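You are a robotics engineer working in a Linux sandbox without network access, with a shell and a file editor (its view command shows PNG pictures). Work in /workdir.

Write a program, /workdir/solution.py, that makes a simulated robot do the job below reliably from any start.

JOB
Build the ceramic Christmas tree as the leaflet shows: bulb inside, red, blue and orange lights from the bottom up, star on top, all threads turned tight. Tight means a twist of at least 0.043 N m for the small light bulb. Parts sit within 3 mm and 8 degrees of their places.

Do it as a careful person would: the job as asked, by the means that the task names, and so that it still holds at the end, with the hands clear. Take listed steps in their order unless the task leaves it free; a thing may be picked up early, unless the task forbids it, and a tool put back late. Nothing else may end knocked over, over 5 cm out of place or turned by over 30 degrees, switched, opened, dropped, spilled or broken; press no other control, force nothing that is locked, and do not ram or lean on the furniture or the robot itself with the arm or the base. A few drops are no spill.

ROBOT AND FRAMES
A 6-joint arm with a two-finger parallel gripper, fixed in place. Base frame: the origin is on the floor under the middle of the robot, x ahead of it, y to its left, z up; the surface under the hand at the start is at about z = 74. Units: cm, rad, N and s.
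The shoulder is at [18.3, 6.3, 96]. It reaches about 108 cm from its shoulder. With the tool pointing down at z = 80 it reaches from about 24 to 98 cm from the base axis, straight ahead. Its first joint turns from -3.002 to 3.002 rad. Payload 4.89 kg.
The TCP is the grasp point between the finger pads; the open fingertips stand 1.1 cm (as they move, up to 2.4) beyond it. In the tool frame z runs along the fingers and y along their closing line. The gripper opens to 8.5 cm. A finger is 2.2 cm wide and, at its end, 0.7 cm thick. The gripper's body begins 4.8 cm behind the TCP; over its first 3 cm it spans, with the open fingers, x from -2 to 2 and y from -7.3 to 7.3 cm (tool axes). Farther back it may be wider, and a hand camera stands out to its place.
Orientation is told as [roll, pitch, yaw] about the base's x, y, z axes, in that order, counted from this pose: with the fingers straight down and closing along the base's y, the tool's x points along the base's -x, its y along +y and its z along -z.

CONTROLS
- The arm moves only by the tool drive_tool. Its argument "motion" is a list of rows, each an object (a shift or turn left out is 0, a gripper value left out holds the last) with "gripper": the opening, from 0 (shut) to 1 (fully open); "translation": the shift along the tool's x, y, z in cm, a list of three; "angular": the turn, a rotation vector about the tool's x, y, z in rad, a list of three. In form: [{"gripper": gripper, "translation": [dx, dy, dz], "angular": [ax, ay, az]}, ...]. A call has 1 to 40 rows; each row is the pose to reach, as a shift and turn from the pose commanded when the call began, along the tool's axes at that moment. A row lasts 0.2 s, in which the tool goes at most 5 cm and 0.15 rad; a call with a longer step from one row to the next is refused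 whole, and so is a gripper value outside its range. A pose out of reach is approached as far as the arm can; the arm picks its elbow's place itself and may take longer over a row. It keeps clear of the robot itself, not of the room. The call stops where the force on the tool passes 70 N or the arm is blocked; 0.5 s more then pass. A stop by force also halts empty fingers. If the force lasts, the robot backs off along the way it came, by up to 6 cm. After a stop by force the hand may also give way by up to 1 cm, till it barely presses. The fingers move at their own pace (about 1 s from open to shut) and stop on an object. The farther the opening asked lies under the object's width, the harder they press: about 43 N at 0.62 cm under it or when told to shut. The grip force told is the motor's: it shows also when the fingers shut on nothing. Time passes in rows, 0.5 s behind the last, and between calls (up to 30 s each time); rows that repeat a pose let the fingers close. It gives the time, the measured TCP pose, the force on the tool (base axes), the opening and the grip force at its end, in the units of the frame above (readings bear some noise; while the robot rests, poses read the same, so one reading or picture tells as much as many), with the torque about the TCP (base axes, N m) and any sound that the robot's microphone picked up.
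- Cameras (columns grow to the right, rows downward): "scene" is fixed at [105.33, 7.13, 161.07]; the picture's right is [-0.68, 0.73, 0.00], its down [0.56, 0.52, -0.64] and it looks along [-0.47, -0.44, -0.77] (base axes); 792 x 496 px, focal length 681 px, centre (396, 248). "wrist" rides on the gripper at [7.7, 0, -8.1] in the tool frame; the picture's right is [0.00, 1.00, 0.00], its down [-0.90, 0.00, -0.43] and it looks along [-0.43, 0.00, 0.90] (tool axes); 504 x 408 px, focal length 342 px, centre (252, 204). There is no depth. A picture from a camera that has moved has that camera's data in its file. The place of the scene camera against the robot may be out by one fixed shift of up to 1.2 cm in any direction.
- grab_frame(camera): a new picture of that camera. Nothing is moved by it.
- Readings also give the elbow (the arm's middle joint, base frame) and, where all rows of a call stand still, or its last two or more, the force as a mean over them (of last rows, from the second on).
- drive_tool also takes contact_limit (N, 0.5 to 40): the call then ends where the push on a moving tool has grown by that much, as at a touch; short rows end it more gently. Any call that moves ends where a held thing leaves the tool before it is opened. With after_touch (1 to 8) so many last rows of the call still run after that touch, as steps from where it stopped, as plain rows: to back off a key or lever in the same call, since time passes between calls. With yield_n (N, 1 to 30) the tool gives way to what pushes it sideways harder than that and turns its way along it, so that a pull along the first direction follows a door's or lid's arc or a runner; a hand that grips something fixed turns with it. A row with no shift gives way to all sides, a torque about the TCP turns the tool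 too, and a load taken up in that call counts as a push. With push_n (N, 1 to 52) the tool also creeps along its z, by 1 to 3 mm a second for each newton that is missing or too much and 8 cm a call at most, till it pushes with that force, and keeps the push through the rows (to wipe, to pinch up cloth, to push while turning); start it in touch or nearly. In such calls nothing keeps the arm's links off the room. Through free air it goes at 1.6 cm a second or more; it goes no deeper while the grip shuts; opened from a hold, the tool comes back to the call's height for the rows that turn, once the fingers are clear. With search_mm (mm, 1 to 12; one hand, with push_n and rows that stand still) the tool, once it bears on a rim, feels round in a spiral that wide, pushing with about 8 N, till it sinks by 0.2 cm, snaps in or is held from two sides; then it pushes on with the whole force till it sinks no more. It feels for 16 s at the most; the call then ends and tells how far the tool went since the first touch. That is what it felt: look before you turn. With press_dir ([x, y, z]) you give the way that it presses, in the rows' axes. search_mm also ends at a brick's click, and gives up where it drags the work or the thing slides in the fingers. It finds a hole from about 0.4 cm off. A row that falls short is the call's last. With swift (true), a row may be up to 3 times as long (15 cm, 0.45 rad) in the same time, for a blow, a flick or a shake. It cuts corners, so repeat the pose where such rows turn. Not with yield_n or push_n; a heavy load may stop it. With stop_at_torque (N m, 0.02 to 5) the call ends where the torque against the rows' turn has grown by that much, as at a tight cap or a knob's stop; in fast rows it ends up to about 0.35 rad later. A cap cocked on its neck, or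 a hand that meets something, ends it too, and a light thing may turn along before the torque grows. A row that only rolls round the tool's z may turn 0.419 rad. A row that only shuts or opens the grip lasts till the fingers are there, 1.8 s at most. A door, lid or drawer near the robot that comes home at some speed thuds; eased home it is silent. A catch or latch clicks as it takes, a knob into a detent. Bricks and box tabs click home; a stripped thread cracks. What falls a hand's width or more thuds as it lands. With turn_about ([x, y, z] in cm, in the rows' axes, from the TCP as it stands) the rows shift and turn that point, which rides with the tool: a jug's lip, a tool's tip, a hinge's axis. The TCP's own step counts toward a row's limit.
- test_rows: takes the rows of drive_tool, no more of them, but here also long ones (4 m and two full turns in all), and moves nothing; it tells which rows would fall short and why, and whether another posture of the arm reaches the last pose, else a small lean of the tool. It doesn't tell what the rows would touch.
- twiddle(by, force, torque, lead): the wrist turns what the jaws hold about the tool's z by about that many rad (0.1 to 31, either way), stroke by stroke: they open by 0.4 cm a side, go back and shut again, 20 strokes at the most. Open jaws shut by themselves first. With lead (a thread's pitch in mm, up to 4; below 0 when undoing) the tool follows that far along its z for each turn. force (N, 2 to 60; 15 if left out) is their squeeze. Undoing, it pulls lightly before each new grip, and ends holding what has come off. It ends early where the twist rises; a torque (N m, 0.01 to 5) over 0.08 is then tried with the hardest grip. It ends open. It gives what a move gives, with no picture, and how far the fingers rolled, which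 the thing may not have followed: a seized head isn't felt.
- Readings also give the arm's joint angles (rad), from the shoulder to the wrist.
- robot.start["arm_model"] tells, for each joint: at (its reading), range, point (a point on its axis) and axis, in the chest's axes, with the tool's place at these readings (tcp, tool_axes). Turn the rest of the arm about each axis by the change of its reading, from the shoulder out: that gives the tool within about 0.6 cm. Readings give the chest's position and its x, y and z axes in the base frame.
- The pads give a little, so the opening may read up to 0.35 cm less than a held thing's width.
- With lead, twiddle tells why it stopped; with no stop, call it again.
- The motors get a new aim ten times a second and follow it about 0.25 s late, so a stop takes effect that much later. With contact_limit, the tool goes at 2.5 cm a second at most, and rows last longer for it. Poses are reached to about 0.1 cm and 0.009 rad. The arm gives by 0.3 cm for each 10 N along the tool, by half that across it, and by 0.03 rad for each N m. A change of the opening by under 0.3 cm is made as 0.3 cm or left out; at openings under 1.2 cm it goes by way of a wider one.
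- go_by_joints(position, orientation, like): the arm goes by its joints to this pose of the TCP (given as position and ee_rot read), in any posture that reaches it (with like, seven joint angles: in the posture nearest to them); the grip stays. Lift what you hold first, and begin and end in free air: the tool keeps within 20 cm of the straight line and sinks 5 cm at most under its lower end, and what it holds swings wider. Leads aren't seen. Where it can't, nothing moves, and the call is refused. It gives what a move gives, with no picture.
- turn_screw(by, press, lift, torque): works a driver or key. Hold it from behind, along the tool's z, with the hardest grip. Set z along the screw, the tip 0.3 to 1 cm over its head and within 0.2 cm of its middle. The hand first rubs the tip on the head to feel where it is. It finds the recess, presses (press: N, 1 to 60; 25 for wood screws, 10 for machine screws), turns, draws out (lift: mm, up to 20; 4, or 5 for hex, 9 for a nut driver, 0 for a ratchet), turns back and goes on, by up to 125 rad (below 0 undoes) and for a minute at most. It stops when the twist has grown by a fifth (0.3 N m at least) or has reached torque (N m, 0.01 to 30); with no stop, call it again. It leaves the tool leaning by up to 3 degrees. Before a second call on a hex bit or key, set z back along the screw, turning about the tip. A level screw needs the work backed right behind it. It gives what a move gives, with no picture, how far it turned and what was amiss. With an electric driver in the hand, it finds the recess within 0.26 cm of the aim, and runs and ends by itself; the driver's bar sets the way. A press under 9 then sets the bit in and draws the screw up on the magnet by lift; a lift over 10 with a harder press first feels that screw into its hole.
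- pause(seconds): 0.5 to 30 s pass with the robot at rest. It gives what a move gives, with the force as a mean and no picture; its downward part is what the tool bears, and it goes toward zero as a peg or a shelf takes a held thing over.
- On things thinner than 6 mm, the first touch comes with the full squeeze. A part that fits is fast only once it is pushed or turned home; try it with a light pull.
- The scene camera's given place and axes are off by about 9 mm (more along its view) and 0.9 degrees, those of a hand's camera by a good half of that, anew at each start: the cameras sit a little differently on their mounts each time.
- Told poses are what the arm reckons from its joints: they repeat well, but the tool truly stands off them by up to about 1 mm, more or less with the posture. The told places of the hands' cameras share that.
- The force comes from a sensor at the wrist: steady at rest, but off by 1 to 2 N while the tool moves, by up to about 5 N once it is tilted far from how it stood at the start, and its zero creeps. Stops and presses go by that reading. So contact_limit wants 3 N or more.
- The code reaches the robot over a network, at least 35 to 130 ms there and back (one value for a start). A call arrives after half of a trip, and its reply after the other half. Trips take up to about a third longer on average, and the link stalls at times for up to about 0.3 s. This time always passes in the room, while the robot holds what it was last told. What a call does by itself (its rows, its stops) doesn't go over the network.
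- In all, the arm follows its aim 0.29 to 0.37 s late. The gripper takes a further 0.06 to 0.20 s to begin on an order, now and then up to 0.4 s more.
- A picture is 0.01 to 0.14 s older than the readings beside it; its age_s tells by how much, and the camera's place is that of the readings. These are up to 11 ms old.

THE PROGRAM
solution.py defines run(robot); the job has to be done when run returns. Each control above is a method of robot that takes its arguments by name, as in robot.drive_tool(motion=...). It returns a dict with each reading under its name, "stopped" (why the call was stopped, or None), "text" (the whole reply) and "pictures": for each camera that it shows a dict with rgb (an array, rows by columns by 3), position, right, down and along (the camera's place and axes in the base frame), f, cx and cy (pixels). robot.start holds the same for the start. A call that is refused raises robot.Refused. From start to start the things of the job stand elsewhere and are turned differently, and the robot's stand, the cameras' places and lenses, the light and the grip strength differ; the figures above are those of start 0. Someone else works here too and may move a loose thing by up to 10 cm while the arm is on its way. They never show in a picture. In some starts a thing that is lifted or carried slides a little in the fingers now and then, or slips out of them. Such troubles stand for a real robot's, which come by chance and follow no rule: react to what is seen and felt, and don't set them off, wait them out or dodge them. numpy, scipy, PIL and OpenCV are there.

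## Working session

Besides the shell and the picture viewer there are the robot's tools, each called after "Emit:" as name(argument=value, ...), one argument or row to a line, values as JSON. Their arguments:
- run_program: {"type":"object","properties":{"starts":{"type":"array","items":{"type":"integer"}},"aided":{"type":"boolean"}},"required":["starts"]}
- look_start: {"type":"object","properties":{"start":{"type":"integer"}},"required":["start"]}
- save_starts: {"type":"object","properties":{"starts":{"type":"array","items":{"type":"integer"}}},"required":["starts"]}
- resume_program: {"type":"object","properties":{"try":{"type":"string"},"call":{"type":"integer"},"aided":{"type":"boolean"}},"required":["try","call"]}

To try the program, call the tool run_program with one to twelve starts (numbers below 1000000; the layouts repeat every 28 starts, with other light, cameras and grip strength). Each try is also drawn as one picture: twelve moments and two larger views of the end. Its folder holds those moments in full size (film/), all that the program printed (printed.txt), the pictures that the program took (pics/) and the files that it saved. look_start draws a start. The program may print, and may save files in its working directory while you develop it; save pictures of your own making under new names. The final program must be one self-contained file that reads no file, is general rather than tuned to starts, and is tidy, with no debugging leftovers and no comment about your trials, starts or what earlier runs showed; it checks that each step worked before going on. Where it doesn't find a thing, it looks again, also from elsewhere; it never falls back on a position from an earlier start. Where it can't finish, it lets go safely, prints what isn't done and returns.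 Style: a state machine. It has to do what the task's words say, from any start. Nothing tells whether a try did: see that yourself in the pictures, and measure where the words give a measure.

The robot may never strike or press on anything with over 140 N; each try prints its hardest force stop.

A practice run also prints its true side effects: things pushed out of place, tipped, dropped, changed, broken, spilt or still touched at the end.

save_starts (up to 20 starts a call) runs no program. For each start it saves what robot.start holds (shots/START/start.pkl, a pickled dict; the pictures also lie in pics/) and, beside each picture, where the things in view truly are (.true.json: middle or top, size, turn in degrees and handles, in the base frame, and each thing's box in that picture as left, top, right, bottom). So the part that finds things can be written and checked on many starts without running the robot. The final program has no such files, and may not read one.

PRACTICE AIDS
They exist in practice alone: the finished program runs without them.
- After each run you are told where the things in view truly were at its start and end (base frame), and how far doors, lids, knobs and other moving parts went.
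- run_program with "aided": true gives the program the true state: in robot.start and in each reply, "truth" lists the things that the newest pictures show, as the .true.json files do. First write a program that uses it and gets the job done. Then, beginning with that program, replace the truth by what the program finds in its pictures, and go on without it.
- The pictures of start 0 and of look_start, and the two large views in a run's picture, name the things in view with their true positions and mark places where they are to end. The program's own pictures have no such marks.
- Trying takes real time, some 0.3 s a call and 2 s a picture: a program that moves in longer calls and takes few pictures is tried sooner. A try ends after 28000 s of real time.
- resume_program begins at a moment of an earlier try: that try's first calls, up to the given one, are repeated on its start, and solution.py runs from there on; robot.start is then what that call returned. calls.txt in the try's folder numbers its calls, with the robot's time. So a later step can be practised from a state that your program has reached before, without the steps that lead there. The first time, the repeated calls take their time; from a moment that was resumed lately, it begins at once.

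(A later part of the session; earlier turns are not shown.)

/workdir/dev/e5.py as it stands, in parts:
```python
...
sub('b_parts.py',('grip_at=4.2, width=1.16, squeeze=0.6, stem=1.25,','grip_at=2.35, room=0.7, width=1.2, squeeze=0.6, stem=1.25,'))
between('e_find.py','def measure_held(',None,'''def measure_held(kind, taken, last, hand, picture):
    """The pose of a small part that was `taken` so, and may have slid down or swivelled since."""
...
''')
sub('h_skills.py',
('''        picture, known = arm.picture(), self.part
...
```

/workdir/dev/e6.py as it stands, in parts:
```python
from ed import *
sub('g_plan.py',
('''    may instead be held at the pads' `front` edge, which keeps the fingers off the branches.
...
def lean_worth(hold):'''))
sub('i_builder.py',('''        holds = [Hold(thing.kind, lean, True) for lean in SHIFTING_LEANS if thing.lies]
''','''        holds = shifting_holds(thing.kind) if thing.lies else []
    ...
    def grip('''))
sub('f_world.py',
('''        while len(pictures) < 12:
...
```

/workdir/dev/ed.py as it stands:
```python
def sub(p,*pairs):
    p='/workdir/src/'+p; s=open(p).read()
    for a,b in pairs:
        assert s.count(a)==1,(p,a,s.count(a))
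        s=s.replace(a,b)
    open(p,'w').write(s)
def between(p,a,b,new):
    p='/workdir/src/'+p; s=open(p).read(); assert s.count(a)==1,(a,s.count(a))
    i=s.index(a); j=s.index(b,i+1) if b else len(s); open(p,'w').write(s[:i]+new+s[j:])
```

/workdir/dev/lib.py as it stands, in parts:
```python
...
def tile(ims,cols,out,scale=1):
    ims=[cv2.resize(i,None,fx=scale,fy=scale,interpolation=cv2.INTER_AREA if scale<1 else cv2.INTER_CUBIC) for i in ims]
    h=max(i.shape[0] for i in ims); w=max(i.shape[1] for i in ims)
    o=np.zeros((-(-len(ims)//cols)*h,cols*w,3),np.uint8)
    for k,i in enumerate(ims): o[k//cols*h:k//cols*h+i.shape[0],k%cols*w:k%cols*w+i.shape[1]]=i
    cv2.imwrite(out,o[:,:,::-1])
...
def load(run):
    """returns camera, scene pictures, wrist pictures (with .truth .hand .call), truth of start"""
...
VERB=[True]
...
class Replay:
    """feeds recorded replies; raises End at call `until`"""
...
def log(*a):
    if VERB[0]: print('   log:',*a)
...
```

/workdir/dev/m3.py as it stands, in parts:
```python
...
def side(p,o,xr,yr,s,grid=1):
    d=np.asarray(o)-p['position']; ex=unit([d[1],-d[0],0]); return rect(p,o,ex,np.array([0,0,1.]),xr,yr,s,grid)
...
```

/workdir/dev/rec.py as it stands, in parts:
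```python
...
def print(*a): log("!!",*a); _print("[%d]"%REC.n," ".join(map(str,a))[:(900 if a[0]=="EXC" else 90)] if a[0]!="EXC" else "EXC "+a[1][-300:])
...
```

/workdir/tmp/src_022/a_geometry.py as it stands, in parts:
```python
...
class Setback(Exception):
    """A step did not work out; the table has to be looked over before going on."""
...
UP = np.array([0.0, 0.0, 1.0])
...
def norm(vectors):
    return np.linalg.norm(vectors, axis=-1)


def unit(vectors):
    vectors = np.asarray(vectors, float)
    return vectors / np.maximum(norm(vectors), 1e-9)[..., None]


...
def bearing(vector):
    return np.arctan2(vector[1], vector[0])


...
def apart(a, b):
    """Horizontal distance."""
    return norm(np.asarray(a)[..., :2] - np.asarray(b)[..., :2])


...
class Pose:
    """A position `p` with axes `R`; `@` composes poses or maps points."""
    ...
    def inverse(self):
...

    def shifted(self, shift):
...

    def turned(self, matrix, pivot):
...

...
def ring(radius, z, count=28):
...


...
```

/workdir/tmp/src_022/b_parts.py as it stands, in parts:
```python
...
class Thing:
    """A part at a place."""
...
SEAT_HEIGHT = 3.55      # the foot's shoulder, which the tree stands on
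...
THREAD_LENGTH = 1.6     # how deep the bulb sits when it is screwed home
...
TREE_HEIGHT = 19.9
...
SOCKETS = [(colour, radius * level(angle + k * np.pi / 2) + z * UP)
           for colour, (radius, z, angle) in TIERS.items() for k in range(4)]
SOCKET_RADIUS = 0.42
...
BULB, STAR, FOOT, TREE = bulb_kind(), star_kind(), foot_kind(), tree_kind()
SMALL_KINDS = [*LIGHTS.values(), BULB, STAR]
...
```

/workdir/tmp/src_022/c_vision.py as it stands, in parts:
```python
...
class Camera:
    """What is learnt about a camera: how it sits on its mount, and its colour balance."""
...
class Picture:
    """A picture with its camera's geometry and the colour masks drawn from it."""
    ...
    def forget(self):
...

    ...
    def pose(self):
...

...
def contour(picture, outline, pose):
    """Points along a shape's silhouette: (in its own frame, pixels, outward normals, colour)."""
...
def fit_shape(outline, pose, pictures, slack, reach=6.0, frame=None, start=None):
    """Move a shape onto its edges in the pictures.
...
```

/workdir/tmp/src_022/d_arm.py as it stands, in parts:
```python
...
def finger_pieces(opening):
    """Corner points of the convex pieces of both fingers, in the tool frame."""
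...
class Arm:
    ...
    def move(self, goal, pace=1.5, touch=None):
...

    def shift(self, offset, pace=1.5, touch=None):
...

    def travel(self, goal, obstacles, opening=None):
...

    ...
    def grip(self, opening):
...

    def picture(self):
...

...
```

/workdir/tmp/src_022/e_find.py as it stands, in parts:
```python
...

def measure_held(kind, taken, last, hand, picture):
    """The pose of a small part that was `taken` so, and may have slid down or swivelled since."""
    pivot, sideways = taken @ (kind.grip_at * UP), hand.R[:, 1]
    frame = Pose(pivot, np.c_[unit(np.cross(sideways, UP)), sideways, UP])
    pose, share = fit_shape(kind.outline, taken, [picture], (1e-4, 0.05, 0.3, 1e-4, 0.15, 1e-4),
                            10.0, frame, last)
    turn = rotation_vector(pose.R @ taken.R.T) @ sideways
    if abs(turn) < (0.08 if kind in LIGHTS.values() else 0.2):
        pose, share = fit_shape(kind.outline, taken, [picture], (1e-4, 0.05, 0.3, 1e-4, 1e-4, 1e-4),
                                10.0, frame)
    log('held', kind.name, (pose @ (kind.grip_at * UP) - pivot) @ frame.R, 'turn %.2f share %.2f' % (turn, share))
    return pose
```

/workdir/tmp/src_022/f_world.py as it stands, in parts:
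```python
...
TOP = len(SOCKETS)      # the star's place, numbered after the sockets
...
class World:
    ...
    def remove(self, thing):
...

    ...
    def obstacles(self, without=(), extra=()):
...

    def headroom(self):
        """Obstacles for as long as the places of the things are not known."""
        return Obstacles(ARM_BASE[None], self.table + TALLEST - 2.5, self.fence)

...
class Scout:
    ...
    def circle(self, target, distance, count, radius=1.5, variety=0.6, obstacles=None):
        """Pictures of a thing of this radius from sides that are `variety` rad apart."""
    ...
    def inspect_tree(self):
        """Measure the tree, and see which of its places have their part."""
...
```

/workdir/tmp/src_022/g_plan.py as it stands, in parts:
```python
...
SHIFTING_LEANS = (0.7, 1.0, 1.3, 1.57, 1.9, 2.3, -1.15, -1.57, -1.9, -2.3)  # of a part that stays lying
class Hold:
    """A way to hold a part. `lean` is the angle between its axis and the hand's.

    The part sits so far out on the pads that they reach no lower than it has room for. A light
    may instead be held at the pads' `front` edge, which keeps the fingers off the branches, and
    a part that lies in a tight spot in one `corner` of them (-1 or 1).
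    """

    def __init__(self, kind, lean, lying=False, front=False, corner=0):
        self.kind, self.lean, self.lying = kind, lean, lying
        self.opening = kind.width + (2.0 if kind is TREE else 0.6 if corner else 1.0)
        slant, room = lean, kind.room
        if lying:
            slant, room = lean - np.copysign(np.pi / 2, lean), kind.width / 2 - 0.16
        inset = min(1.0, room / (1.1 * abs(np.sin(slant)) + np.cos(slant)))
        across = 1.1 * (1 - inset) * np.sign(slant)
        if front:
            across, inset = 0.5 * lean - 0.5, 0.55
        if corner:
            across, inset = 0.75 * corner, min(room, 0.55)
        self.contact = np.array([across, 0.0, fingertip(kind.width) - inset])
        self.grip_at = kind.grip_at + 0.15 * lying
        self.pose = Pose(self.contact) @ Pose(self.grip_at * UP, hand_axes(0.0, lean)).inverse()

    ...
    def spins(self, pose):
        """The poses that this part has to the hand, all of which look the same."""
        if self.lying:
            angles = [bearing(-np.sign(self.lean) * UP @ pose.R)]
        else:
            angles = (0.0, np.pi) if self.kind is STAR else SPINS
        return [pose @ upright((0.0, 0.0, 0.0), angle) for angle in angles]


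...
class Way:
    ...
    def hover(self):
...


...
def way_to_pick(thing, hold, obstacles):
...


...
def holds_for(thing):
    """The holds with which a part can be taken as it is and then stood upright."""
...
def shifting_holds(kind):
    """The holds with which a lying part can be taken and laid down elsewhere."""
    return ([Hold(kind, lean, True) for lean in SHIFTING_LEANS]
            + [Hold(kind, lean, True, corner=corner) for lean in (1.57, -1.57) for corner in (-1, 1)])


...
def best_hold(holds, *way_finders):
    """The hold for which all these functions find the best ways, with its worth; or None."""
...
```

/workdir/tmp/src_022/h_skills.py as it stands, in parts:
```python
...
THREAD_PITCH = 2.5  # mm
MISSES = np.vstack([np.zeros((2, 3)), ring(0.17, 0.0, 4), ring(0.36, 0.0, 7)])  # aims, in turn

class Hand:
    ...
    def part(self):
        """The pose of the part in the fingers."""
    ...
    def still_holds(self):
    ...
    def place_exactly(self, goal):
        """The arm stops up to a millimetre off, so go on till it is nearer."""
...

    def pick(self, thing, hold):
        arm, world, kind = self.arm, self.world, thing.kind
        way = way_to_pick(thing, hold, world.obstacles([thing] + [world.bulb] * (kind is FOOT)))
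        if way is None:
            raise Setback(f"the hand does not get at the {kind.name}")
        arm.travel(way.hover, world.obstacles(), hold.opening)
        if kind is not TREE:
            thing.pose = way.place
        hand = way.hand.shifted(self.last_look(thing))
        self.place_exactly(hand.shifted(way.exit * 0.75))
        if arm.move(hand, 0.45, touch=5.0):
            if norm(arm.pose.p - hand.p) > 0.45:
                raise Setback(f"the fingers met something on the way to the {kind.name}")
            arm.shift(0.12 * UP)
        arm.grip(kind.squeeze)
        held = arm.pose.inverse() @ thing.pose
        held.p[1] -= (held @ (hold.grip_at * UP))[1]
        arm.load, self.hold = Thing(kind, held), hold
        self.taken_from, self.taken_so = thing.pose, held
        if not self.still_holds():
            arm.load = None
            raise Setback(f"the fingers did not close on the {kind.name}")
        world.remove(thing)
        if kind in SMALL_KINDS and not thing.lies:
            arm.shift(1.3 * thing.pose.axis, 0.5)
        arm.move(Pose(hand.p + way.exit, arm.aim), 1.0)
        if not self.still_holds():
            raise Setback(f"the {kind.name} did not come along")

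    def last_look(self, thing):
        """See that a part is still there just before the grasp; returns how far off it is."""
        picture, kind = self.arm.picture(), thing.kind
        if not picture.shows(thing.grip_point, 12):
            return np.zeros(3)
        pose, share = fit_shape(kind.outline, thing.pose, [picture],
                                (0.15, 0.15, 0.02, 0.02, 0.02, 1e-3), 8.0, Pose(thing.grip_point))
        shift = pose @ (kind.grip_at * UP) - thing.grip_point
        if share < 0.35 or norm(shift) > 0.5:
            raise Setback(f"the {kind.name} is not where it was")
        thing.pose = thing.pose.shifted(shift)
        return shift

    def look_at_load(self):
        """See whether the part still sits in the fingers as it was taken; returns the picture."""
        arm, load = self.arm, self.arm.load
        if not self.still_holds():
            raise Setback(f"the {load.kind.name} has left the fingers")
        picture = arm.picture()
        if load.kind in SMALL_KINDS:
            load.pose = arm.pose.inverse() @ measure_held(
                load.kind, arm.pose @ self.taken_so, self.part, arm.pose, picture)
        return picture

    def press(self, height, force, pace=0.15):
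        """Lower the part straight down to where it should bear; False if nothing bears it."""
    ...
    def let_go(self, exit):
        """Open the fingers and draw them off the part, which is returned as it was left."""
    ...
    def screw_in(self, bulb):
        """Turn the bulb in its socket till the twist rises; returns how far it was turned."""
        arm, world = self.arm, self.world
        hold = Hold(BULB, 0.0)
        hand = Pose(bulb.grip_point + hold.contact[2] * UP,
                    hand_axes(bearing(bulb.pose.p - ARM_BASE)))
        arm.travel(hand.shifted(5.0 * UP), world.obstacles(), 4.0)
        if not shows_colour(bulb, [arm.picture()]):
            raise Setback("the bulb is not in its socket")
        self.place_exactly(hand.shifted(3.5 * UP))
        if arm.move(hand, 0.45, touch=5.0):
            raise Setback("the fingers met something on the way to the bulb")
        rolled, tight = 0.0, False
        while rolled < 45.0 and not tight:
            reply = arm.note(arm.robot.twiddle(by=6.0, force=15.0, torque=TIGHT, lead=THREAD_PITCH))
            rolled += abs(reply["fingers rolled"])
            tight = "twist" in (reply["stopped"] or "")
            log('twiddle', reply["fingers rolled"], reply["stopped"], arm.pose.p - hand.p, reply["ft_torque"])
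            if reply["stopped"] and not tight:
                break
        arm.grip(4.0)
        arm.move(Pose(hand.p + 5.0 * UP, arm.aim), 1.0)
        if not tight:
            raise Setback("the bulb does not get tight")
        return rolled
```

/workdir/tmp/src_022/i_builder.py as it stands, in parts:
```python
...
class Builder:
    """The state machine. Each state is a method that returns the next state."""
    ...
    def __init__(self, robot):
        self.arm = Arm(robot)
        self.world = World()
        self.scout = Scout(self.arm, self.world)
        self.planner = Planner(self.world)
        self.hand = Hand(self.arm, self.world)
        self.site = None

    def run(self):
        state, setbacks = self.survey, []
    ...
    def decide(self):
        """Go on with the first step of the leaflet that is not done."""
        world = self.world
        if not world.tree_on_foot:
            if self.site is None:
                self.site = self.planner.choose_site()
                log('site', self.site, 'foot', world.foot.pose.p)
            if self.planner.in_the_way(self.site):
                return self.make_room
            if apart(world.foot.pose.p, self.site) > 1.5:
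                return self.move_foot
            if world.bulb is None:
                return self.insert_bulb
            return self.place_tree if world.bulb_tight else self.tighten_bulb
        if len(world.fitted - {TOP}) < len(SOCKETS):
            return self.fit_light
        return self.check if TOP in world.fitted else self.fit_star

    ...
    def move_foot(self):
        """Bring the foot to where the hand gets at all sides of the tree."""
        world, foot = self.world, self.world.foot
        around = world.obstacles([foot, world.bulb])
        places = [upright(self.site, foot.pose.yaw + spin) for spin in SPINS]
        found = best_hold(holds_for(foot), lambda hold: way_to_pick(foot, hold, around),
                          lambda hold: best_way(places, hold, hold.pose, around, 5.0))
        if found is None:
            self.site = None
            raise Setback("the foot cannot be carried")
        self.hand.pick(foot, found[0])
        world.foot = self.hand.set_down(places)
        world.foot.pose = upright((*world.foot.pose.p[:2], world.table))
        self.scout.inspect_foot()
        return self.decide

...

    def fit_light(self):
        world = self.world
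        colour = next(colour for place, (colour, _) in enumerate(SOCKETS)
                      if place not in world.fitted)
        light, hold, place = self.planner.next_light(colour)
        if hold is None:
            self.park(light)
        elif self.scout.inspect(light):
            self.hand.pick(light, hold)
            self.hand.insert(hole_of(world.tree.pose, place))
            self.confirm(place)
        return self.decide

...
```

View /tmp/a.png

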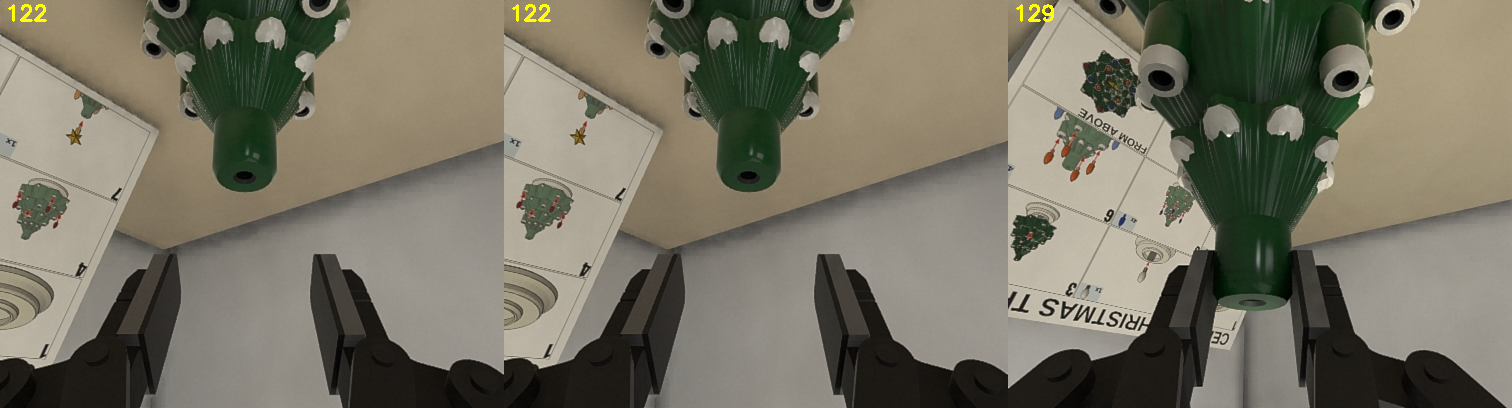

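```bash
cd /workdir && sed -n 100,396p src/c_vision.py
```

```text
    def balanced(self):
        return cv2.GaussianBlur(self.rgb.astype(np.float32), (0, 0), 0.6) * self.camera.gain

    def mask(self, colour):
        if self._masks is None:
            image = self.balanced()
            (a, b), light = chroma(image), image[..., 1] / TABLE_BRIGHTNESS
            golden = (a > 0.03) & (a < 0.46)
            self._masks = {
                "table": (np.abs(a - 0.09) < 0.07) & (np.abs(b + 0.185) < 0.06) & (light > 0.3),
                "white": (np.abs(a - 0.02) < 0.09) & (b > -0.125) & (b < 0.1) & (light > 0.45),
                "paper": (np.abs(a - 0.04) < 0.09) & (b > -0.17) & (b < 0.05) & (light > 0.45),
                "wood": (a > 0.15) & (a < 0.46) & (b < -0.27) & (b > -0.8),
                "green": (a < -0.13) & (b < -0.06) & (light < 1.1),
                "dark": (light < 0.4) & (np.abs(a) < 0.3) & (np.abs(b) < 0.35),
                "red": (a > 0.62) & (b > -0.1 - 0.45 * a),
                "orange": (a > 0.43) & (b < -0.1 - 0.7 * a) & (b < -0.55) & (image[..., 0] > 70),
                "blue": (b > 0.3) & (b > a + 0.4) & (image[..., 2] > 30),
                "yellow": golden & (b < -1.05),
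                "brass": golden & (b < -0.42),
            }
        return self._masks[colour]

    def contrast(self, colour):
        """An image that is bright on things of this colour and darker around them."""
        if colour not in self._contrasts:
            self._contrasts[colour] = self.balanced() @ np.float32(CONTRASTS[colour])
        return self._contrasts[colour]

    def patches(self, colour):
        """Middles and areas (px^2) of the whole patches of a colour."""
        mask = cv2.morphologyEx(self.mask(colour).astype(np.uint8), cv2.MORPH_CLOSE,
                                np.ones((3, 3), np.uint8))
        _, _, stats, middles = cv2.connectedComponentsWithStats(mask)
        corner, extent, area = stats[:, :2], stats[:, 2:4], stats[:, 4]
        whole = (corner > 0).all(1) & (corner + extent < self.size).all(1) & (area >= 12)
        whole &= self.open_at(np.nan_to_num(middles))
        return middles[whole], area[whole]

    def dots(self):
        """Middles and diameters (px) of the dark, round spots on a brighter ground."""
        grey = self.balanced()[..., :2].mean(2)
        ground = cv2.morphologyEx(grey, cv2.MORPH_CLOSE,
                                  cv2.getStructuringElement(cv2.MORPH_ELLIPSE, (21, 21)))
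        dark = ((grey < 0.55 * ground) & (ground > 55) & ~self.hidden).astype(np.uint8)
        count, labels, stats, _ = cv2.connectedComponentsWithStats(dark, connectivity=4)
        found = []
        for index in range(1, count):
            x, y, width, height, area = stats[index]
            if not (5 <= area <= 330 and area > 0.5 * width * height
                    and 4 <= x < self.size[0] - width - 4 and 4 <= y < self.size[1] - height - 4):
                continue
            window = np.s_[y - 4:y + height + 4, x - 4:x + width + 4]
            spot = (labels[window] == index).astype(np.uint8)
            near = cv2.dilate(spot, np.ones((3, 3), np.uint8))
            rim = grey[window][cv2.dilate(spot, np.ones((5, 5), np.uint8)) > near]
            inner, outer = np.percentile(grey[window][spot > 0], 30), np.percentile(rim, 25)
            if np.percentile(rim, 10) < max(1.5 * inner, 50.0):
                continue
            moments = cv2.moments(near * np.clip(
                (0.9 * outer - grey[window]) / (0.9 * outer - 1.2 * inner), 0.0, 1.0))
            found.append([x - 4 + moments["m10"] / moments["m00"],
                          y - 4 + moments["m01"] / moments["m00"], max(width, height)])
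        found = np.array(found).reshape(-1, 3)
        return found[:, :2], found[:, 2]


# ---------------------------------------------------------------------------------------------
# Fitting shapes to pictures
# ---------------------------------------------------------------------------------------------

def contour(picture, outline, pose):
    """Points along a shape's silhouette: (in its own frame, pixels, outward normals, colour)."""
    hulls = []
    for corners, colour in outline:
        pixels = picture.project(pose @ corners).astype(np.float32)
        order = cv2.convexHull(pixels, returnPoints=False)[:, 0]
        hulls.append((corners[order], pixels[order], colour))
    for corners, pixels, colour in hulls:
        loop = np.r_[np.arange(len(pixels)), 0]
        run = np.r_[0.0, np.cumsum(norm(np.diff(pixels[loop], axis=0)))]
        marks = np.linspace(0.0, run[-1], int(np.clip(run[-1] / 2.5, 10, 70)), endpoint=False)
        points = np.stack([np.interp(marks, run, column) for column in corners[loop].T], 1)
        seen = picture.project(pose @ points)
        normals = unit(np.roll(seen, -1, 0) - np.roll(seen, 1, 0))[:, ::-1] * [1.0, -1.0]
        normals *= np.sign(np.sum(normals * (seen - seen.mean(0))))
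        keep = picture.open_at(seen - 2.5 * normals, 6)
        for _, other, other_colour in hulls:
            if other is not pixels and other_colour == colour:
                keep &= np.array([cv2.pointPolygonTest(other, tuple(map(float, pixel)), False) < 0
                                  for pixel in seen + 1.2 * normals])
        if keep.any():
            yield points[keep], seen[keep], normals[keep], colour


def edge_offsets(picture, pixels, normals, colour, reach):
    """How far along each normal the colour ends; NaN where no edge is seen."""
    steps = np.arange(-reach - 1.0, reach + 1.01, 0.5)
    spots = pixels[:, None] + steps[:, None] * normals[:, None]
    sideways = (normals[:, ::-1] * [1.0, -1.0])[:, None]
    profile = sum(sample(picture.contrast(colour), spots + k * sideways) for k in (-1, 0, 1)) / 3
    drop, steps = profile[:, :-2] - profile[:, 2:], steps[1:-1]
    weighted = drop * np.exp(-0.5 * (steps / reach) ** 2)
    peaks = (drop[:, 1:-1] >= drop[:, :-2]) & (drop[:, 1:-1] >= drop[:, 2:])
    best = np.argmax(weighted[:, 1:-1] * peaks, 1) + 1
    rows = np.arange(len(pixels))
    before, top, after = drop[rows, best - 1], drop[rows, best], drop[rows, best + 1]
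    shift = 0.25 * (before - after) / np.minimum(before - 2 * top + after, -1e-6)
    return np.where((top > 3.5) & peaks[rows, best - 1], steps[best] + shift, np.nan)


def fit_shape(outline, pose, pictures, slack, reach=6.0, frame=None, start=None):
    """Move a shape onto its edges in the pictures.

    `slack` holds how far it may plausibly be from `pose`: three shifts along and three turns
    about the axes of `frame`. Returns the pose and the share of the silhouette that fits.
    """
    frame = Pose(pose.p) if frame is None else frame
    scale = np.r_[slack, 0.4]       # the last unknown is a common bias of the edges, in pixels
    state = np.zeros(7)
    if start is not None:
        state[:3] = (start @ (pose.inverse() @ frame.p) - frame.p) @ frame.R
        state[3:6] = rotation_vector(start.R @ pose.R.T) @ frame.R

    def placed(values):
        return pose.turned(rotation(frame.R @ values[3:6]), frame.p).shifted(frame.R @ values[:3])

    share = 0.0
    for span in (reach, reach, max(reach / 2, 2.5), max(reach / 2, 2.5), 2.5, 2.5):
        current, rows, gaps, weights = placed(state), [], [], []
        nudged = [placed(state + 1e-3 * np.eye(7)[k]) for k in range(6)]
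        for picture in pictures:
            for points, pixels, normals, colour in contour(picture, outline, current):
                slopes = [np.sum((picture.project(other @ points) - pixels) * normals, 1) / 1e-3
                          for other in nudged]
                rows.append(np.c_[np.stack(slopes, 1), np.ones(len(points))])
                gaps.append(edge_offsets(picture, pixels, normals, colour, span) - state[6])
                weights.append(np.full(len(points), 0.6))
        if not rows:
            return current, 0.0
        rows, gaps, weights = np.vstack(rows), np.concatenate(gaps), np.concatenate(weights)
        found, step = np.isfinite(gaps), np.zeros(7)
        for _ in range(4):
            errors = gaps[found] - rows[found] @ step
            weighted = rows[found].T * weights[found] / (1 + (errors / (0.3 * span)) ** 2)
            step = np.linalg.solve(weighted @ rows[found] + np.diag(scale ** -2.0),
                                   weighted @ gaps[found] - state * scale ** -2.0)
        state += step
        share = np.sum(np.abs(gaps[found] - rows[found] @ step) < 1.2) / max(len(gaps), 12)
    return placed(state), share


def overlap(outline, pose, pictures):
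    """Area (cm^2) of a shape that shows its colours, less the area that does not."""
    total = 0.0
    for picture in pictures:
        shapes = [(picture.project(pose @ corners), colour) for corners, colour in outline]
        everything = np.vstack([pixels for pixels, _ in shapes])
        low = np.clip(everything.min(0) - 1, 0, picture.size - 1).astype(int)
        high = np.clip(everything.max(0) + 2, low + 1, picture.size).astype(int)
        window = np.s_[low[1]:high[1], low[0]:high[0]]
        for colour in {colour for _, colour in shapes}:
            canvas = np.zeros(picture.hidden[window].shape, np.uint8)
            for pixels in (pixels for pixels, other in shapes if other == colour):
                paint_hull(canvas, pixels - low)
            inside = picture.mask(colour)[window][(canvas > 0) & ~picture.hidden[window]]
            scale = picture.depth(pose.p) / picture.focal
            total += (1.6 * inside.sum() - 0.6 * inside.size) * scale ** 2
    return total / len(pictures)


def colour_share(colour, points, pictures):
    return np.mean([picture.lookup(picture.mask(colour), picture.project(points))
                    for picture in pictures])


def shows_colours(outline, pose, pictures):
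    """Whether each colour of a shape is seen in the middle of its pieces."""
    for colour in {colour for _, colour in outline}:
        inner = np.array([corners.mean(0) for corners, other in outline if other == colour])
        if colour_share(colour, (pose @ inner)[:, None] + ring(0.12, 0.0, 5), pictures) < 0.3:
            return False
    return True


def crossing(eyes, rays):
    """The point nearest to all these lines of sight."""
    across = np.eye(3) - rays[:, :, None] * rays[:, None, :]
    return np.linalg.solve(across.sum(0), np.einsum("nij,nj->i", across, eyes))


def triangulate(kind, pictures, lowest, highest):
    """Places at which patches of the kind's colour and size agree between pictures.

    Returns (place, pictures that show it), the best supported first.
    """
    sights = [(index, picture.pose.p, picture.rays(middle), area / picture.focal ** 2)
              for index, picture in enumerate(pictures)
              for middle, area in zip(*picture.patches(kind.colour))]
    if len(sights) < 2:
        return []
    source, eyes, rays, solid = (np.array(column) for column in zip(*sights))
    along = np.array([pictures[index].pose.axis for index in source])

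    def misses(place):
        offsets = place - eyes
        area = solid * np.sum(offsets * along, 1) ** 2 * np.sum(rays * along, 1)
        miss = norm(np.cross(offsets, rays)) / (0.3 + 0.06 * kind.area[1])
        return np.where((area > kind.area[0]) & (area < kind.area[1]), miss, np.inf)

    options = []
    for i, j in itertools.combinations(range(len(sights)), 2):
        normal = np.cross(rays[i], rays[j])
        if (source[i] == source[j] or norm(normal) < 0.17
                or abs((eyes[i] - eyes[j]) @ normal) > 1.5 * norm(normal)):
            continue
        place = crossing(eyes[[i, j]], rays[[i, j]])
        miss = misses(place)
        if lowest < place[2] < highest and max(miss[i], miss[j]) < 1.0:
            options.append((np.sum(1.5 - miss[miss < 1.0]), place, np.flatnonzero(miss < 1.0)))
    found, used = [], np.zeros(len(sights), bool)
    for _, place, members in sorted(options, key=lambda option: -option[0]):
        if len(set(source[members[~used[members]]])) >= 2:
            used[members] = True
            views = [pictures[index] for index in sorted(set(source[members]))]
            found.append((crossing(eyes[members], rays[members]), views))
    return found


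def resting_axes(kind):
    """A spread of the ways in which a small part can stand, lean or lie."""
    turns = [rotation(angle * UP) for angle in np.arange(16) * np.pi / 8]
    lying = [turn @ rotation([np.pi / 2, 0.0, 0.0]) for turn in turns]
    if kind is STAR:
        return turns[:8] + lying
    return [np.eye(3)] + lying + [turn @ rotation([0.6, 0.0, 0.0]) for turn in turns[::2]]


def measure_small(kind, place, pictures, floor):
    """The pose of the small part whose colour shows at this place, and how well it fits."""
    pictures = sorted(pictures, key=lambda picture: picture.depth(place))[:3]
    guesses = [Pose(place - kind.spot * R[:, 2], R) for R in resting_axes(kind)]
    guesses = [guess for guess in guesses if (guess @ kind.surface)[:, 2].min() > floor - 0.9]
    guesses.sort(key=lambda guess: -overlap(kind.outline, guess, pictures))
    reach = np.clip(0.5 * pictures[0].focal / pictures[0].depth(place), 3.0, 8.0)
    slack = (0.5, 0.5, 0.5, 0.4, 0.4, 0.4 if kind is STAR else 1e-3)
    fits = [fit_shape(kind.outline, guess, pictures, slack, reach, Pose(place, guess.R))
            for guess in guesses[:4]]
    fits = [fit for fit in fits if shows_colours(kind.outline, fit[0], pictures)]
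    return max(fits, key=lambda fit: fit[1], default=(None, 0.0))


def match_pattern(pattern, poses, sightings, tolerance):
    """Score each pose by how many pattern points have a sighting on them.

    A sighting is (picture, pixels, indices of the pattern points that the pixels may be).
    """
    points = np.array([pose @ pattern for pose in poses])
    scores = np.zeros(len(poses))
    for picture, pixels, indices in sightings:
        if len(pixels):
            gaps = cKDTree(pixels).query(picture.project(points[:, indices]))[0]
            gaps *= picture.depth(points[:, indices]) / picture.focal
            scores += np.clip(1 - (gaps / tolerance) ** 2, 0.0, None).sum(1)
    return scores


def pair_up(points, sightings, tolerance):
    """The (picture, pattern indices, pixels) of the sightings that lie on these points."""
    pairs = []
    for picture, pixels, indices in sightings:
        if len(pixels):
            indices = np.asarray(indices)
            gaps, nearest = cKDTree(pixels).query(picture.project(points[indices]))
            close = gaps * picture.depth(points[indices]) / picture.focal < tolerance
            if close.any():
                pairs.append((picture, indices[close], pixels[nearest[close]]))
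    return pairs


def fit_pattern(pattern, pose, sightings, slack, tolerances=(0.6, 0.3)):
    """Refine a pose on point sightings; returns it with the pairs that were used."""
    def placed(values):
        return Pose(pose.p + values[:3], rotation(values[3:]) @ pose.R)

    def errors(values):
        points = placed(values) @ pattern
        return np.concatenate([(picture.project(points[indices]) - pixels).ravel()
                               for picture, indices, pixels in pairs] + [0.6 * values / slack])

    state, pairs = np.zeros(6), []
    for tolerance in tolerances:
        pairs = pair_up(placed(state) @ pattern, sightings, tolerance)
        state = least_squares(errors, state, loss="soft_l1", f_scale=0.8, x_scale=slack).x
    return placed(state), pairs
```

```bash
cd /workdir/dev && cat lib_old.py | head -5; cat > q21.py <<'E'
from lib import *
import sys
data=[]
for run in ['022_start1','022_start6','022_start10','022_start13','022_start14']:
    r=Replay(run); b=Builder(r); VERB[0]=False
    orig=b.hand.look_at_load
    def look():
        P=orig()
        if b.arm.load.kind is TREE:
            tr=[t for t in r.log[r.n][2].get('truth',[]) if t['name']=='ceramic tree']
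            P.forget()
            data.append((run,r.n,dict(rgb=P.rgb,raw=r.log[r.n][2]['pictures']['wrist']),b.arm.camera.mount.p,b.arm.camera.mount.R,b.arm.camera.gain,b.arm.pose.p,b.arm.pose.R,b.arm.opening,b.hand.part.p,b.hand.part.R,tr[0]['centre'] if tr else None,b.hand.hold.lean))
        return P
    b.hand.look_at_load=look
    r.until=320
    try: b.run()
    except End: pass
pickle.dump(data,open('/workdir/tmp/heldtree.pkl','wb')); print(len(data))
E
time python q21.py; sed -n 1,66p ../src/c_vision.py
```

```text
"""lib with an older source snapshot: SRC env"""
import os
exec(open('/workdir/dev/lib.py').read().replace('/workdir/src/',os.environ['SRC']+'/'))
place_tree: the tree does not go into its place
18
# ---------------------------------------------------------------------------------------------
# Pictures
# ---------------------------------------------------------------------------------------------

TABLE_CHROMA = np.array([0.09, -0.18])      # log(R/G) and log(B/G) of the table top
TABLE_BRIGHTNESS = 145.0
CONTRASTS = {"red": (1.0, -1.25, 0.0), "orange": (1.0, -1.25, 0.0), "blue": (-0.5, -0.55, 1.0),
             "yellow": (0.0, 1.0, -1.4), "brass": (0.3, 0.7, -1.5), "green": (-1.6, 1.5, 0.0),
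             "white": (-0.6, 0.0, 1.0), "dark": (-0.2, -0.3, -0.2), "wood": (0.75, 0.0, -1.1)}


def chroma(image):
    logs = np.log(image + 4.0)
    return logs[..., 0] - logs[..., 1], logs[..., 2] - logs[..., 1]


def sample(image, pixels):
    pixels = np.asarray(pixels, np.float32)
    return cv2.remap(image, pixels[..., 0], pixels[..., 1], cv2.INTER_LINEAR,
                     borderMode=cv2.BORDER_REPLICATE)


def paint_hull(canvas, pixels):
    hull = cv2.convexHull(np.round(np.asarray(pixels) * 16).astype(np.int32))
    cv2.fillConvexPoly(canvas, hull, 1, shift=4)


class Camera:
    """What is learnt about a camera: how it sits on its mount, and its colour balance."""

    def __init__(self):
        self.mount = Pose()
        self.gain = np.ones(3, np.float32)

    def balance(self, pictures):
        """Scale the channels so that the table top gets its usual colour."""
        pixels = np.vstack([cv2.blur(picture.rgb, (5, 5))[::6, ::6].reshape(-1, 3)
                            for picture in pictures]).astype(np.float32)
        colours, middle = np.stack(chroma(pixels), 1), TABLE_CHROMA
        for window in (0.08, 0.06, 0.04, 0.04):
            table = (norm(colours - middle) < window) & (pixels[:, 1] > 60)
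            if table.mean() < 0.06:
                return
            middle = np.median(colours[table], 0)
        red, blue = np.exp(TABLE_CHROMA - middle)
        self.gain = np.float32([red, 1.0, blue]) * TABLE_BRIGHTNESS / np.median(pixels[table, 1])
        for picture in pictures:
            picture.forget()


class Picture:
    """A picture with its camera's geometry and the colour masks drawn from it."""

    def __init__(self, data, camera, fingers=()):
        self.rgb, self.camera = data["rgb"], camera
        self.told = Pose(data["position"], np.c_[data["right"], data["down"], data["along"]])
        self.focal = data["f"]
        self.centre = np.array([data["cx"], data["cy"]]) - 0.5
        self.size = np.array(self.rgb.shape[1::-1])
        hidden = np.zeros(self.rgb.shape[:2], np.uint8)
        for corners in fingers:
            paint_hull(hidden, self.project(corners))
        self.hidden = hidden > 0
        self.forget()

    def forget(self):
real	4m19.396s
user	4m17.592s
sys	0m1.730s
```

```bash
cd /workdir/dev && cat > q22.py <<'E'
from lib import *
data=pickle.load(open('/workdir/tmp/heldtree.pkl','rb'))
ims=[]
for run,n,d,mp,mR,gain,hp,hR,op,pp,pR,tr,lean in data:
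    if run=='022_start13' and 140<n<230: continue
    cam=Camera(); cam.mount=Pose(mp,mR); cam.gain=gain
    hand=Pose(hp,hR); raw=dict(d['raw']); raw['rgb']=d['rgb']
    P=Picture(raw,cam,[hand@p for p in finger_pieces(op)])
    part=Pose(pp,pR)
    eye=part.inverse()@P.pose.p
    near=[(ring(SOCKET_RADIUS,0,16)+s,'dark') for _,s in SOCKETS if unit(s[:2])@unit(eye[:2])>-0.1]
    top=[(ring(0.32,TREE_HEIGHT,12),'dark')]
    out=[]
    for outline in (TREE.outline[:1],near,TREE.outline[:1]+near):
        pivot=part@(TREE.grip_at*UP); side=hand.R[:,1]
        frame=Pose(pivot,np.c_[unit(np.cross(side,UP)),side,UP])
        fits=[fit_shape(outline,part,[P],(0.15,0.05,0.4,1e-4,0.01,0.02),8.0,frame,part.shifted(-dz*UP)) for dz in (0,0.35,0.7,1.05)]
        pose,share=max(fits,key=lambda f:f[1])
        out.append((pose@(9.95*UP)-tr,share))
    print(run,n,lean,'dead',part@(9.95*UP)-tr,*['| %s %.2f'%o for o in out])
    im=P.rgb.copy()
    for _,px,_,_ in contour(P,outline,pose):
        for u in px: cv2.circle(im,tuple(np.round(u).astype(int)),0,(255,0,255),1)
    ims.append(im)
tile(ims[:6],3,'/tmp/a.png',0.8)
E
python q22.py
```

```text
022_start1 257 0.8 dead [-0.01  0.06  0.15] | [-0.07  0.12  0.11] 0.58 | [-0.06 -0.    0.17] 1.00 | [-0.07 -0.07  0.11] 0.81
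022_start6 146 0.95 dead [0.04 0.06 0.03] | [-0.02  0.09  0.02] 0.57 | [-0.01  0.08  0.07] 1.00 | [0.02 0.06 0.03] 0.78
022_start10 195 0.6 dead [-0.09  0.05 -0.04] | [-0.09  0.08  0.  ] 0.37 | [-0.08  0.05  0.04] 1.00 | [-0.07  0.03  0.01] 0.76
022_start13 129 0.6 dead [ 0.01 -0.09  0.55] | [-0.05 -0.13 -0.08] 0.53 | [-0.12 -0.03 -0.01] 0.95 | [-0.09 -0.05 -0.06] 0.76
022_start13 137 0.6 dead [ 0.13 -0.12  0.61] | [-0.01 -0.09 -0.04] 0.49 | [-0.06 -0.04  0.04] 0.93 | [-0.03 -0.06 -0.03] 0.76
022_start13 296 0.6 dead [-0.07 -0.03 -0.05] | [-0.01 -0.09 -0.01] 0.52 | [-0.08 -0.05  0.05] 0.89 | [-0.05 -0.06 -0.01] 0.71
022_start14 147 0.6 dead [-0.07  0.05 -0.09] | [-0.1   0.06 -0.06] 0.44 | [-0.08 -0.05 -0.01] 1.00 | [-0.08 -0.09 -0.07] 0.74
```

View /tmp/a.png

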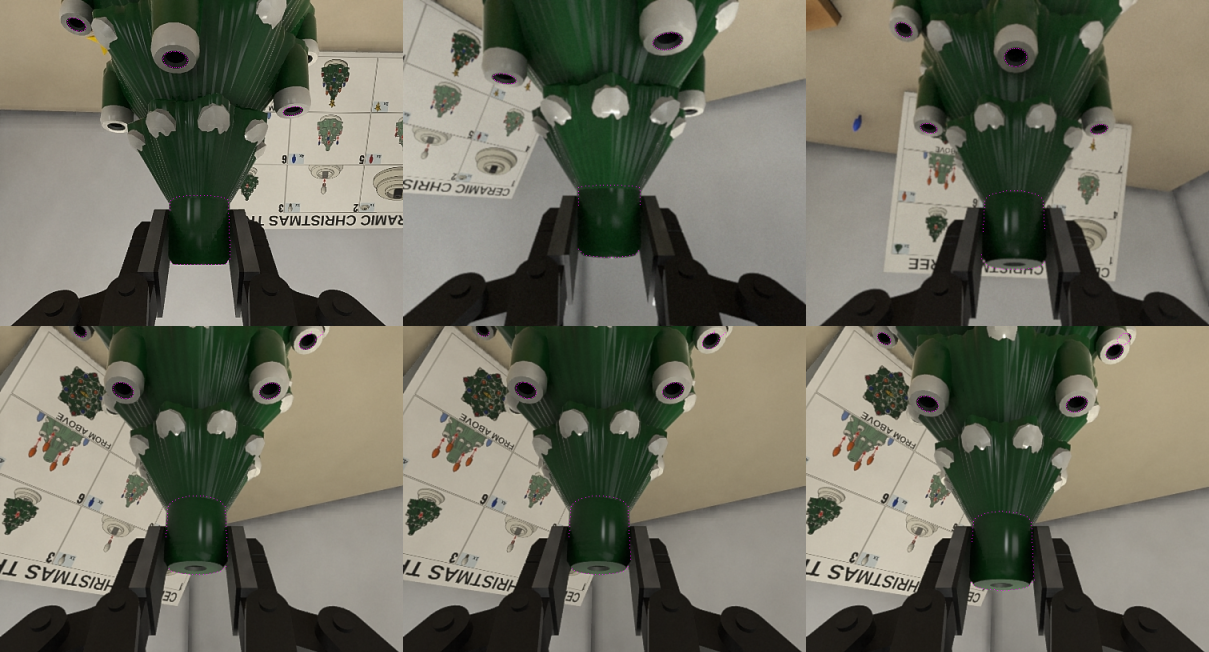

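```bash
cd /workdir/dev && grep -h twiddle ../runs/02[02]*/log.txt | awk '{print $1,$3,$4,$5,$6,$7}' | awk '{printf "%s ", $2; if ($4=="twist") print ""}' | head -20; grep -h twiddle ../runs/022_start6/log.txt | cut -c1-200; cat > e1.py <<'E'
from ed import *
sub('g_plan.py',
("""    a part that lies in a tight spot in one `corner` of them (-1 or 1).
    \"\"\"

    def __init__(self, kind, lean, lying=False, front=False, corner=0):
        self.kind, self.lean, self.lying = kind, lean, lying
        self.opening = kind.width + (2.0 if kind is TREE else 0.6 if corner else 1.0)
""","""    a part that lies in a tight spot in one `corner` of them (-1 or 1), or at their very ends,
    so that the hand can be `tipped` to a side.
    \"\"\"

    def __init__(self, kind, lean, lying=False, front=False, corner=0, tipped=False):
        self.kind, self.lean, self.lying, self.tipped = kind, lean, lying, tipped
        self.opening = kind.width + (2.0 if kind is TREE else 0.6 if corner or tipped else 1.0)
"""),
("""            slant, room = lean - np.copysign(np.pi / 2, lean), kind.width / 2 - 0.16
""","""            slant = lean - np.copysign(np.pi / 2, lean)
            room = (kind.width / 2 - 0.16) * (0.5 if tipped else 1.0)
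"""),
("""            angles = [bearing(-np.sign(self.lean) * UP @ pose.R)]
""","""            angles = bearing(-np.sign(self.lean) * UP @ pose.R) + np.array(
                [-0.16, -0.11, 0.11, 0.16] if self.tipped else [0.0])
"""),
("""    return ([Hold(kind, lean, True) for lean in SHIFTING_LEANS]
            + [Hold(kind, lean, True, corner=corner) for lean in (1.57, -1.57) for corner in (-1, 1)])
""","""    holds = [Hold(kind, lean, True) for lean in SHIFTING_LEANS]
    for lean in (np.pi / 2, -np.pi / 2):
        holds += [Hold(kind, lean, True, corner=corner) for corner in (-1, 1)]
        holds += [Hold(kind, lean * share, True, tipped=True) for share in (0.8, 1.0, 1.2)]
    return holds
"""))
sub('e_find.py',
("""def measure_held(kind, taken, last, hand, picture):
    \"\"\"The pose of a small part that was `taken` so, and may have slid down or swivelled since.\"\"\"
    pivot, sideways = taken @ (kind.grip_at * UP), hand.R[:, 1]
    frame = Pose(pivot, np.c_[unit(np.cross(sideways, UP)), sideways, UP])
""","""def grip_frame(kind, pose, hand):
    \"\"\"Axes at the grip of a held part: level along the pads, across them, and up.\"\"\"
    sideways = hand.R[:, 1]
    return Pose(pose @ (kind.grip_at * UP), np.c_[unit(np.cross(sideways, UP)), sideways, UP])


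def measure_held_tree(taken, hand, picture):
    \"\"\"The pose of the tree that was `taken` so, from the mouths of the sockets in view.\"\"\"
    eye = taken.inverse() @ picture.pose.p
    mouths = [(socket + ring(SOCKET_RADIUS, 0.0, 16), "dark") for _, socket in SOCKETS
              if unit(socket[:2]) @ unit(eye[:2]) > -0.1]
    fits = [fit_shape(mouths, taken, [picture], (0.12, 0.04, 0.4, 1e-4, 0.012, 0.02), 8.0,
                      grip_frame(TREE, taken, hand), taken.shifted(-slide * UP))
            for slide in (0.0, 0.35, 0.7, 1.05, 1.4)]
    pose, share = max(fits, key=lambda fit: round(fit[1], 1))
    log('held tree', pose @ (TREE.grip_at * UP) - taken @ (TREE.grip_at * UP), 'tilt %.3f share %.2f' % (pose.tilt, share))
    return pose if share > 0.6 else taken


def measure_held(kind, taken, last, hand, picture):
    \"\"\"The pose of a part that was `taken` so, and may have slid down or swivelled since.\"\"\"
    if kind is TREE:
        return measure_held_tree(taken, hand, picture)
    frame = grip_frame(kind, taken, hand)
"""),
("""pose.R @ taken.R.T) @ sideways""","""pose.R @ taken.R.T) @ hand.R[:, 1]"""),
("""(pose @ (kind.grip_at * UP) - pivot) @ frame.R""","""(pose @ (kind.grip_at * UP) - frame.p) @ frame.R"""))
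sub('h_skills.py',
("""        if load.kind in SMALL_KINDS:
            load.pose = arm.pose.inverse() @ measure_held(
                load.kind, arm.pose @ self.taken_so, self.part, arm.pose, picture)
""","""        load.pose = arm.pose.inverse() @ measure_held(
            load.kind, arm.pose @ self.taken_so, self.part, arm.pose, picture)
"""),
("""        if kind in SMALL_KINDS and not thing.lies:
            arm.shift(1.3 * thing.pose.axis, 0.5)
""","""        if not thing.lies:
            arm.shift(1.3 * thing.pose.axis, 0.5)
"""))
E
python e1.py; cat > q20.py <<'E'
import os; os.environ['SRC']='/workdir/tmp/src_022'
import pickle,sys
exec(open('/workdir/dev/q12.py').read().split('if __name__')[0]) if False else None
E
cat q12.py
```

```text
6.004 6.004 6.004 0.646 
6.004 6.004 6.004 0.559 
6.004 6.004 6.004 0.628 
6.004 6.004 6.004 0.559 
6.004 6.004 6.004 0.559 
6.004 6.004 6.004 0.541 
6.004 6.004 6.004 0.559 
6.004 6.004 6.004 0.646 
6.004 6.004 6.004 0.646 
6.004 6.004 6.004 0.96 
[119] twiddle 6.004 None [ 0.05  0.02 -0.1 ] [0.06, -0.01, 0.03]
[120] twiddle 6.004 None [ 0.04  0.05 -0.31] [-0.04, -0.03, 0.02]
[121] twiddle 6.004 None [ 0.03  0.01 -0.49] [0.08, -0.05, 0.01]
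[122] twiddle 0.96 the twist at the wrist rose to the torque asked for [ 0.05  0.01 -0.51] [-0.06, 0.0, 0.0]
import os; os.environ['SRC']='/workdir/tmp/src_020'
import lib_old as o
def world_at(run,n):
    """world of an old run, carried over to the present code"""
    import lib
    b,r=o.replay(run,n); w=lib.World(); v=b.world
    K={k.name:k for k in lib.SMALL_KINDS+[lib.FOOT,lib.TREE,lib.BOARD,lib.BLOCK,lib.LEAFLET]}
    T=lambda t: t and lib.Thing(K[t.kind.name],lib.Pose(t.pose.p,t.pose.R))
    for a in ('leaflet','board','foot','tree','bulb'): setattr(w,a,T(getattr(v,a)))
    w.blocks=[T(t) for t in v.blocks]; w.loose=[T(t) for t in v.loose]; w.table=v.table; w.corners=v.corners; w.fitted=v.fitted; w.bulb_tight=v.bulb_tight; w.draw_fence()
    return w,lib.Pose(b.arm.pose.p,b.arm.pose.R),b
if __name__=='__main__':
    from lib import *
    w,hand,b=world_at('020_start6',109)
    bulb=[t for t in w.loose if t.kind is BULB][0]; ar=w.obstacles([bulb]); print([k.pose.p for k in w.blocks])
    for h in shifting_holds(BULB):
        way=way_to_pick(bulb,h,ar); hand=h.spins(bulb.pose)[0]@h.pose.inverse(); print(h.lean,h.contact,way and round(way.worth,2),ar.gaps([hand],h.opening))
```

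```bash
cd /workdir/dev && cat > e2.py <<'E'
from ed import *
sub('f_world.py',
("""    def headroom(self):""","""    def around(self, thing):
        \"\"\"The obstacles for taking a thing: all but itself and what is inside it.\"\"\"
        inside = thing.kind is FOOT or (thing.kind is TREE and self.tree_on_foot)
        return self.obstacles([thing] + [self.foot, self.bulb] * inside)

    def headroom(self):"""))
between('h_skills.py',"    def pick(self, thing, hold):","    def last_look(",'''    def grasp(self, thing, hold):
        """Close the fingers on a part; returns the way by which they came."""
        arm, world, kind = self.arm, self.world, thing.kind
        way = way_to_pick(thing, hold, world.around(thing))
        if way is None:
            raise Setback(f"the hand does not get at the {kind.name}")
        arm.travel(way.hover, world.obstacles(), hold.opening)
        if kind is not TREE:
            thing.pose = way.place
        way.hand = way.hand.shifted(self.last_look(thing))
        self.place_exactly(way.hand.shifted(way.exit * 0.75))
        if arm.move(way.hand, 0.45, touch=5.0):
            if norm(arm.pose.p - way.hand.p) > 0.45:
                raise Setback(f"the fingers met something on the way to the {kind.name}")
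            arm.shift(0.12 * UP)
        arm.grip(kind.squeeze)
        held = arm.pose.inverse() @ thing.pose
        held.p[1] -= (held @ (hold.grip_at * UP))[1]
        arm.load, self.hold = Thing(kind, held), hold
        self.taken_from, self.taken_so = thing.pose, held
        if not self.still_holds():
            arm.load = None
            raise Setback(f"the fingers did not close on the {kind.name}")
        world.remove(thing)
        return way

    def pick(self, thing, hold):
        arm, way = self.arm, self.grasp(thing, hold)
        if not thing.lies:
            arm.shift(1.3 * thing.pose.axis, 0.5)
        arm.move(Pose(way.hover.p, arm.aim), 1.0)
        if not self.still_holds():
            raise Setback(f"the {thing.kind.name} did not come along")

    def nudge(self, thing, hold, goal):
        """Lift a standing part a little, and set it down at a point close by."""
        arm = self.arm
        self.grasp(thing, hold)
        arm.shift(0.6 * UP, 0.3)
        self.place_exactly(Pose(arm.pose.p + (goal - self.part.p) * [1.0, 1.0, 0.0], arm.aim))
        self.press(goal[2], thing.kind.weight + 1.5)
        return self.let_go(5.0 * UP)

''')
sub('h_skills.py',
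('''        """Turn the bulb in its socket till the twist rises; returns how far it was turned."""''',
'''        """Turn the bulb in its socket till the twist rises; if that is early, till it does twice."""'''),
("""        rolled, tight = 0.0, False
        while rolled < 45.0 and not tight:
""","""        rolled, stiff, tight = 0.0, False, False
        for _ in range(9):
"""),
("""            tight = "twist" in (reply["stopped"] or "")
""","""            was_stiff, stiff = stiff, "twist" in (reply["stopped"] or "")
            tight = stiff and (was_stiff or rolled > 0.85 * THREAD_TURN)
"""),
("""            if reply["stopped"] and not tight:
""","""            if tight or (reply["stopped"] and not stiff):
"""),
("""            raise Setback("the bulb does not get tight")
        return rolled
""","""            raise Setback("the bulb does not get tight")
"""),
("""MISSES =""","""THREAD_TURN = 2 * np.pi * 10.0 * (THREAD_LENGTH - BULB.stem) / THREAD_PITCH
MISSES ="""))
sub('i_builder.py',
("""        self.site = None

    def run(""","""        self.site = None        # where the tree is to be built
        self.nudges = 0

    def run("""),
("""        if len(world.fitted - {TOP}) < len(SOCKETS):
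""","""        off_centre = apart(world.tree.pose.p, world.foot.pose.p)
        if off_centre > 0.22 and not world.fitted and self.nudges < 2:
            return self.centre_tree
        if len(world.fitted - {TOP}) < len(SOCKETS):
"""),
("""        around = world.obstacles([foot, world.bulb])
""","""        around = world.around(foot)
"""),
("""    def fit_light(self):
""","""    def centre_tree(self):
        world, tree = self.world, self.world.tree
        self.nudges += 1
        found = best_hold(holds_for(tree), lambda hold: way_to_pick(tree, hold, world.around(tree)))
        if found is not None:
            world.tree = self.hand.nudge(tree, found[0], world.foot.pose @ (SEAT_HEIGHT * UP))
            self.scout.inspect_tree()
            log('tree on foot', world.tree.pose.p - world.foot.pose.p, 'tilt %.3f' % world.tree.pose.tilt)
        return self.decide

    def fit_light(self):
"""))
E
python e2.py; cd ..; sed -i 's/off_centre > 0.22/off_centre > 0.12/' src/i_builder.py; python dev/build.py dev/rec.py
```

```text
2392 lines
```

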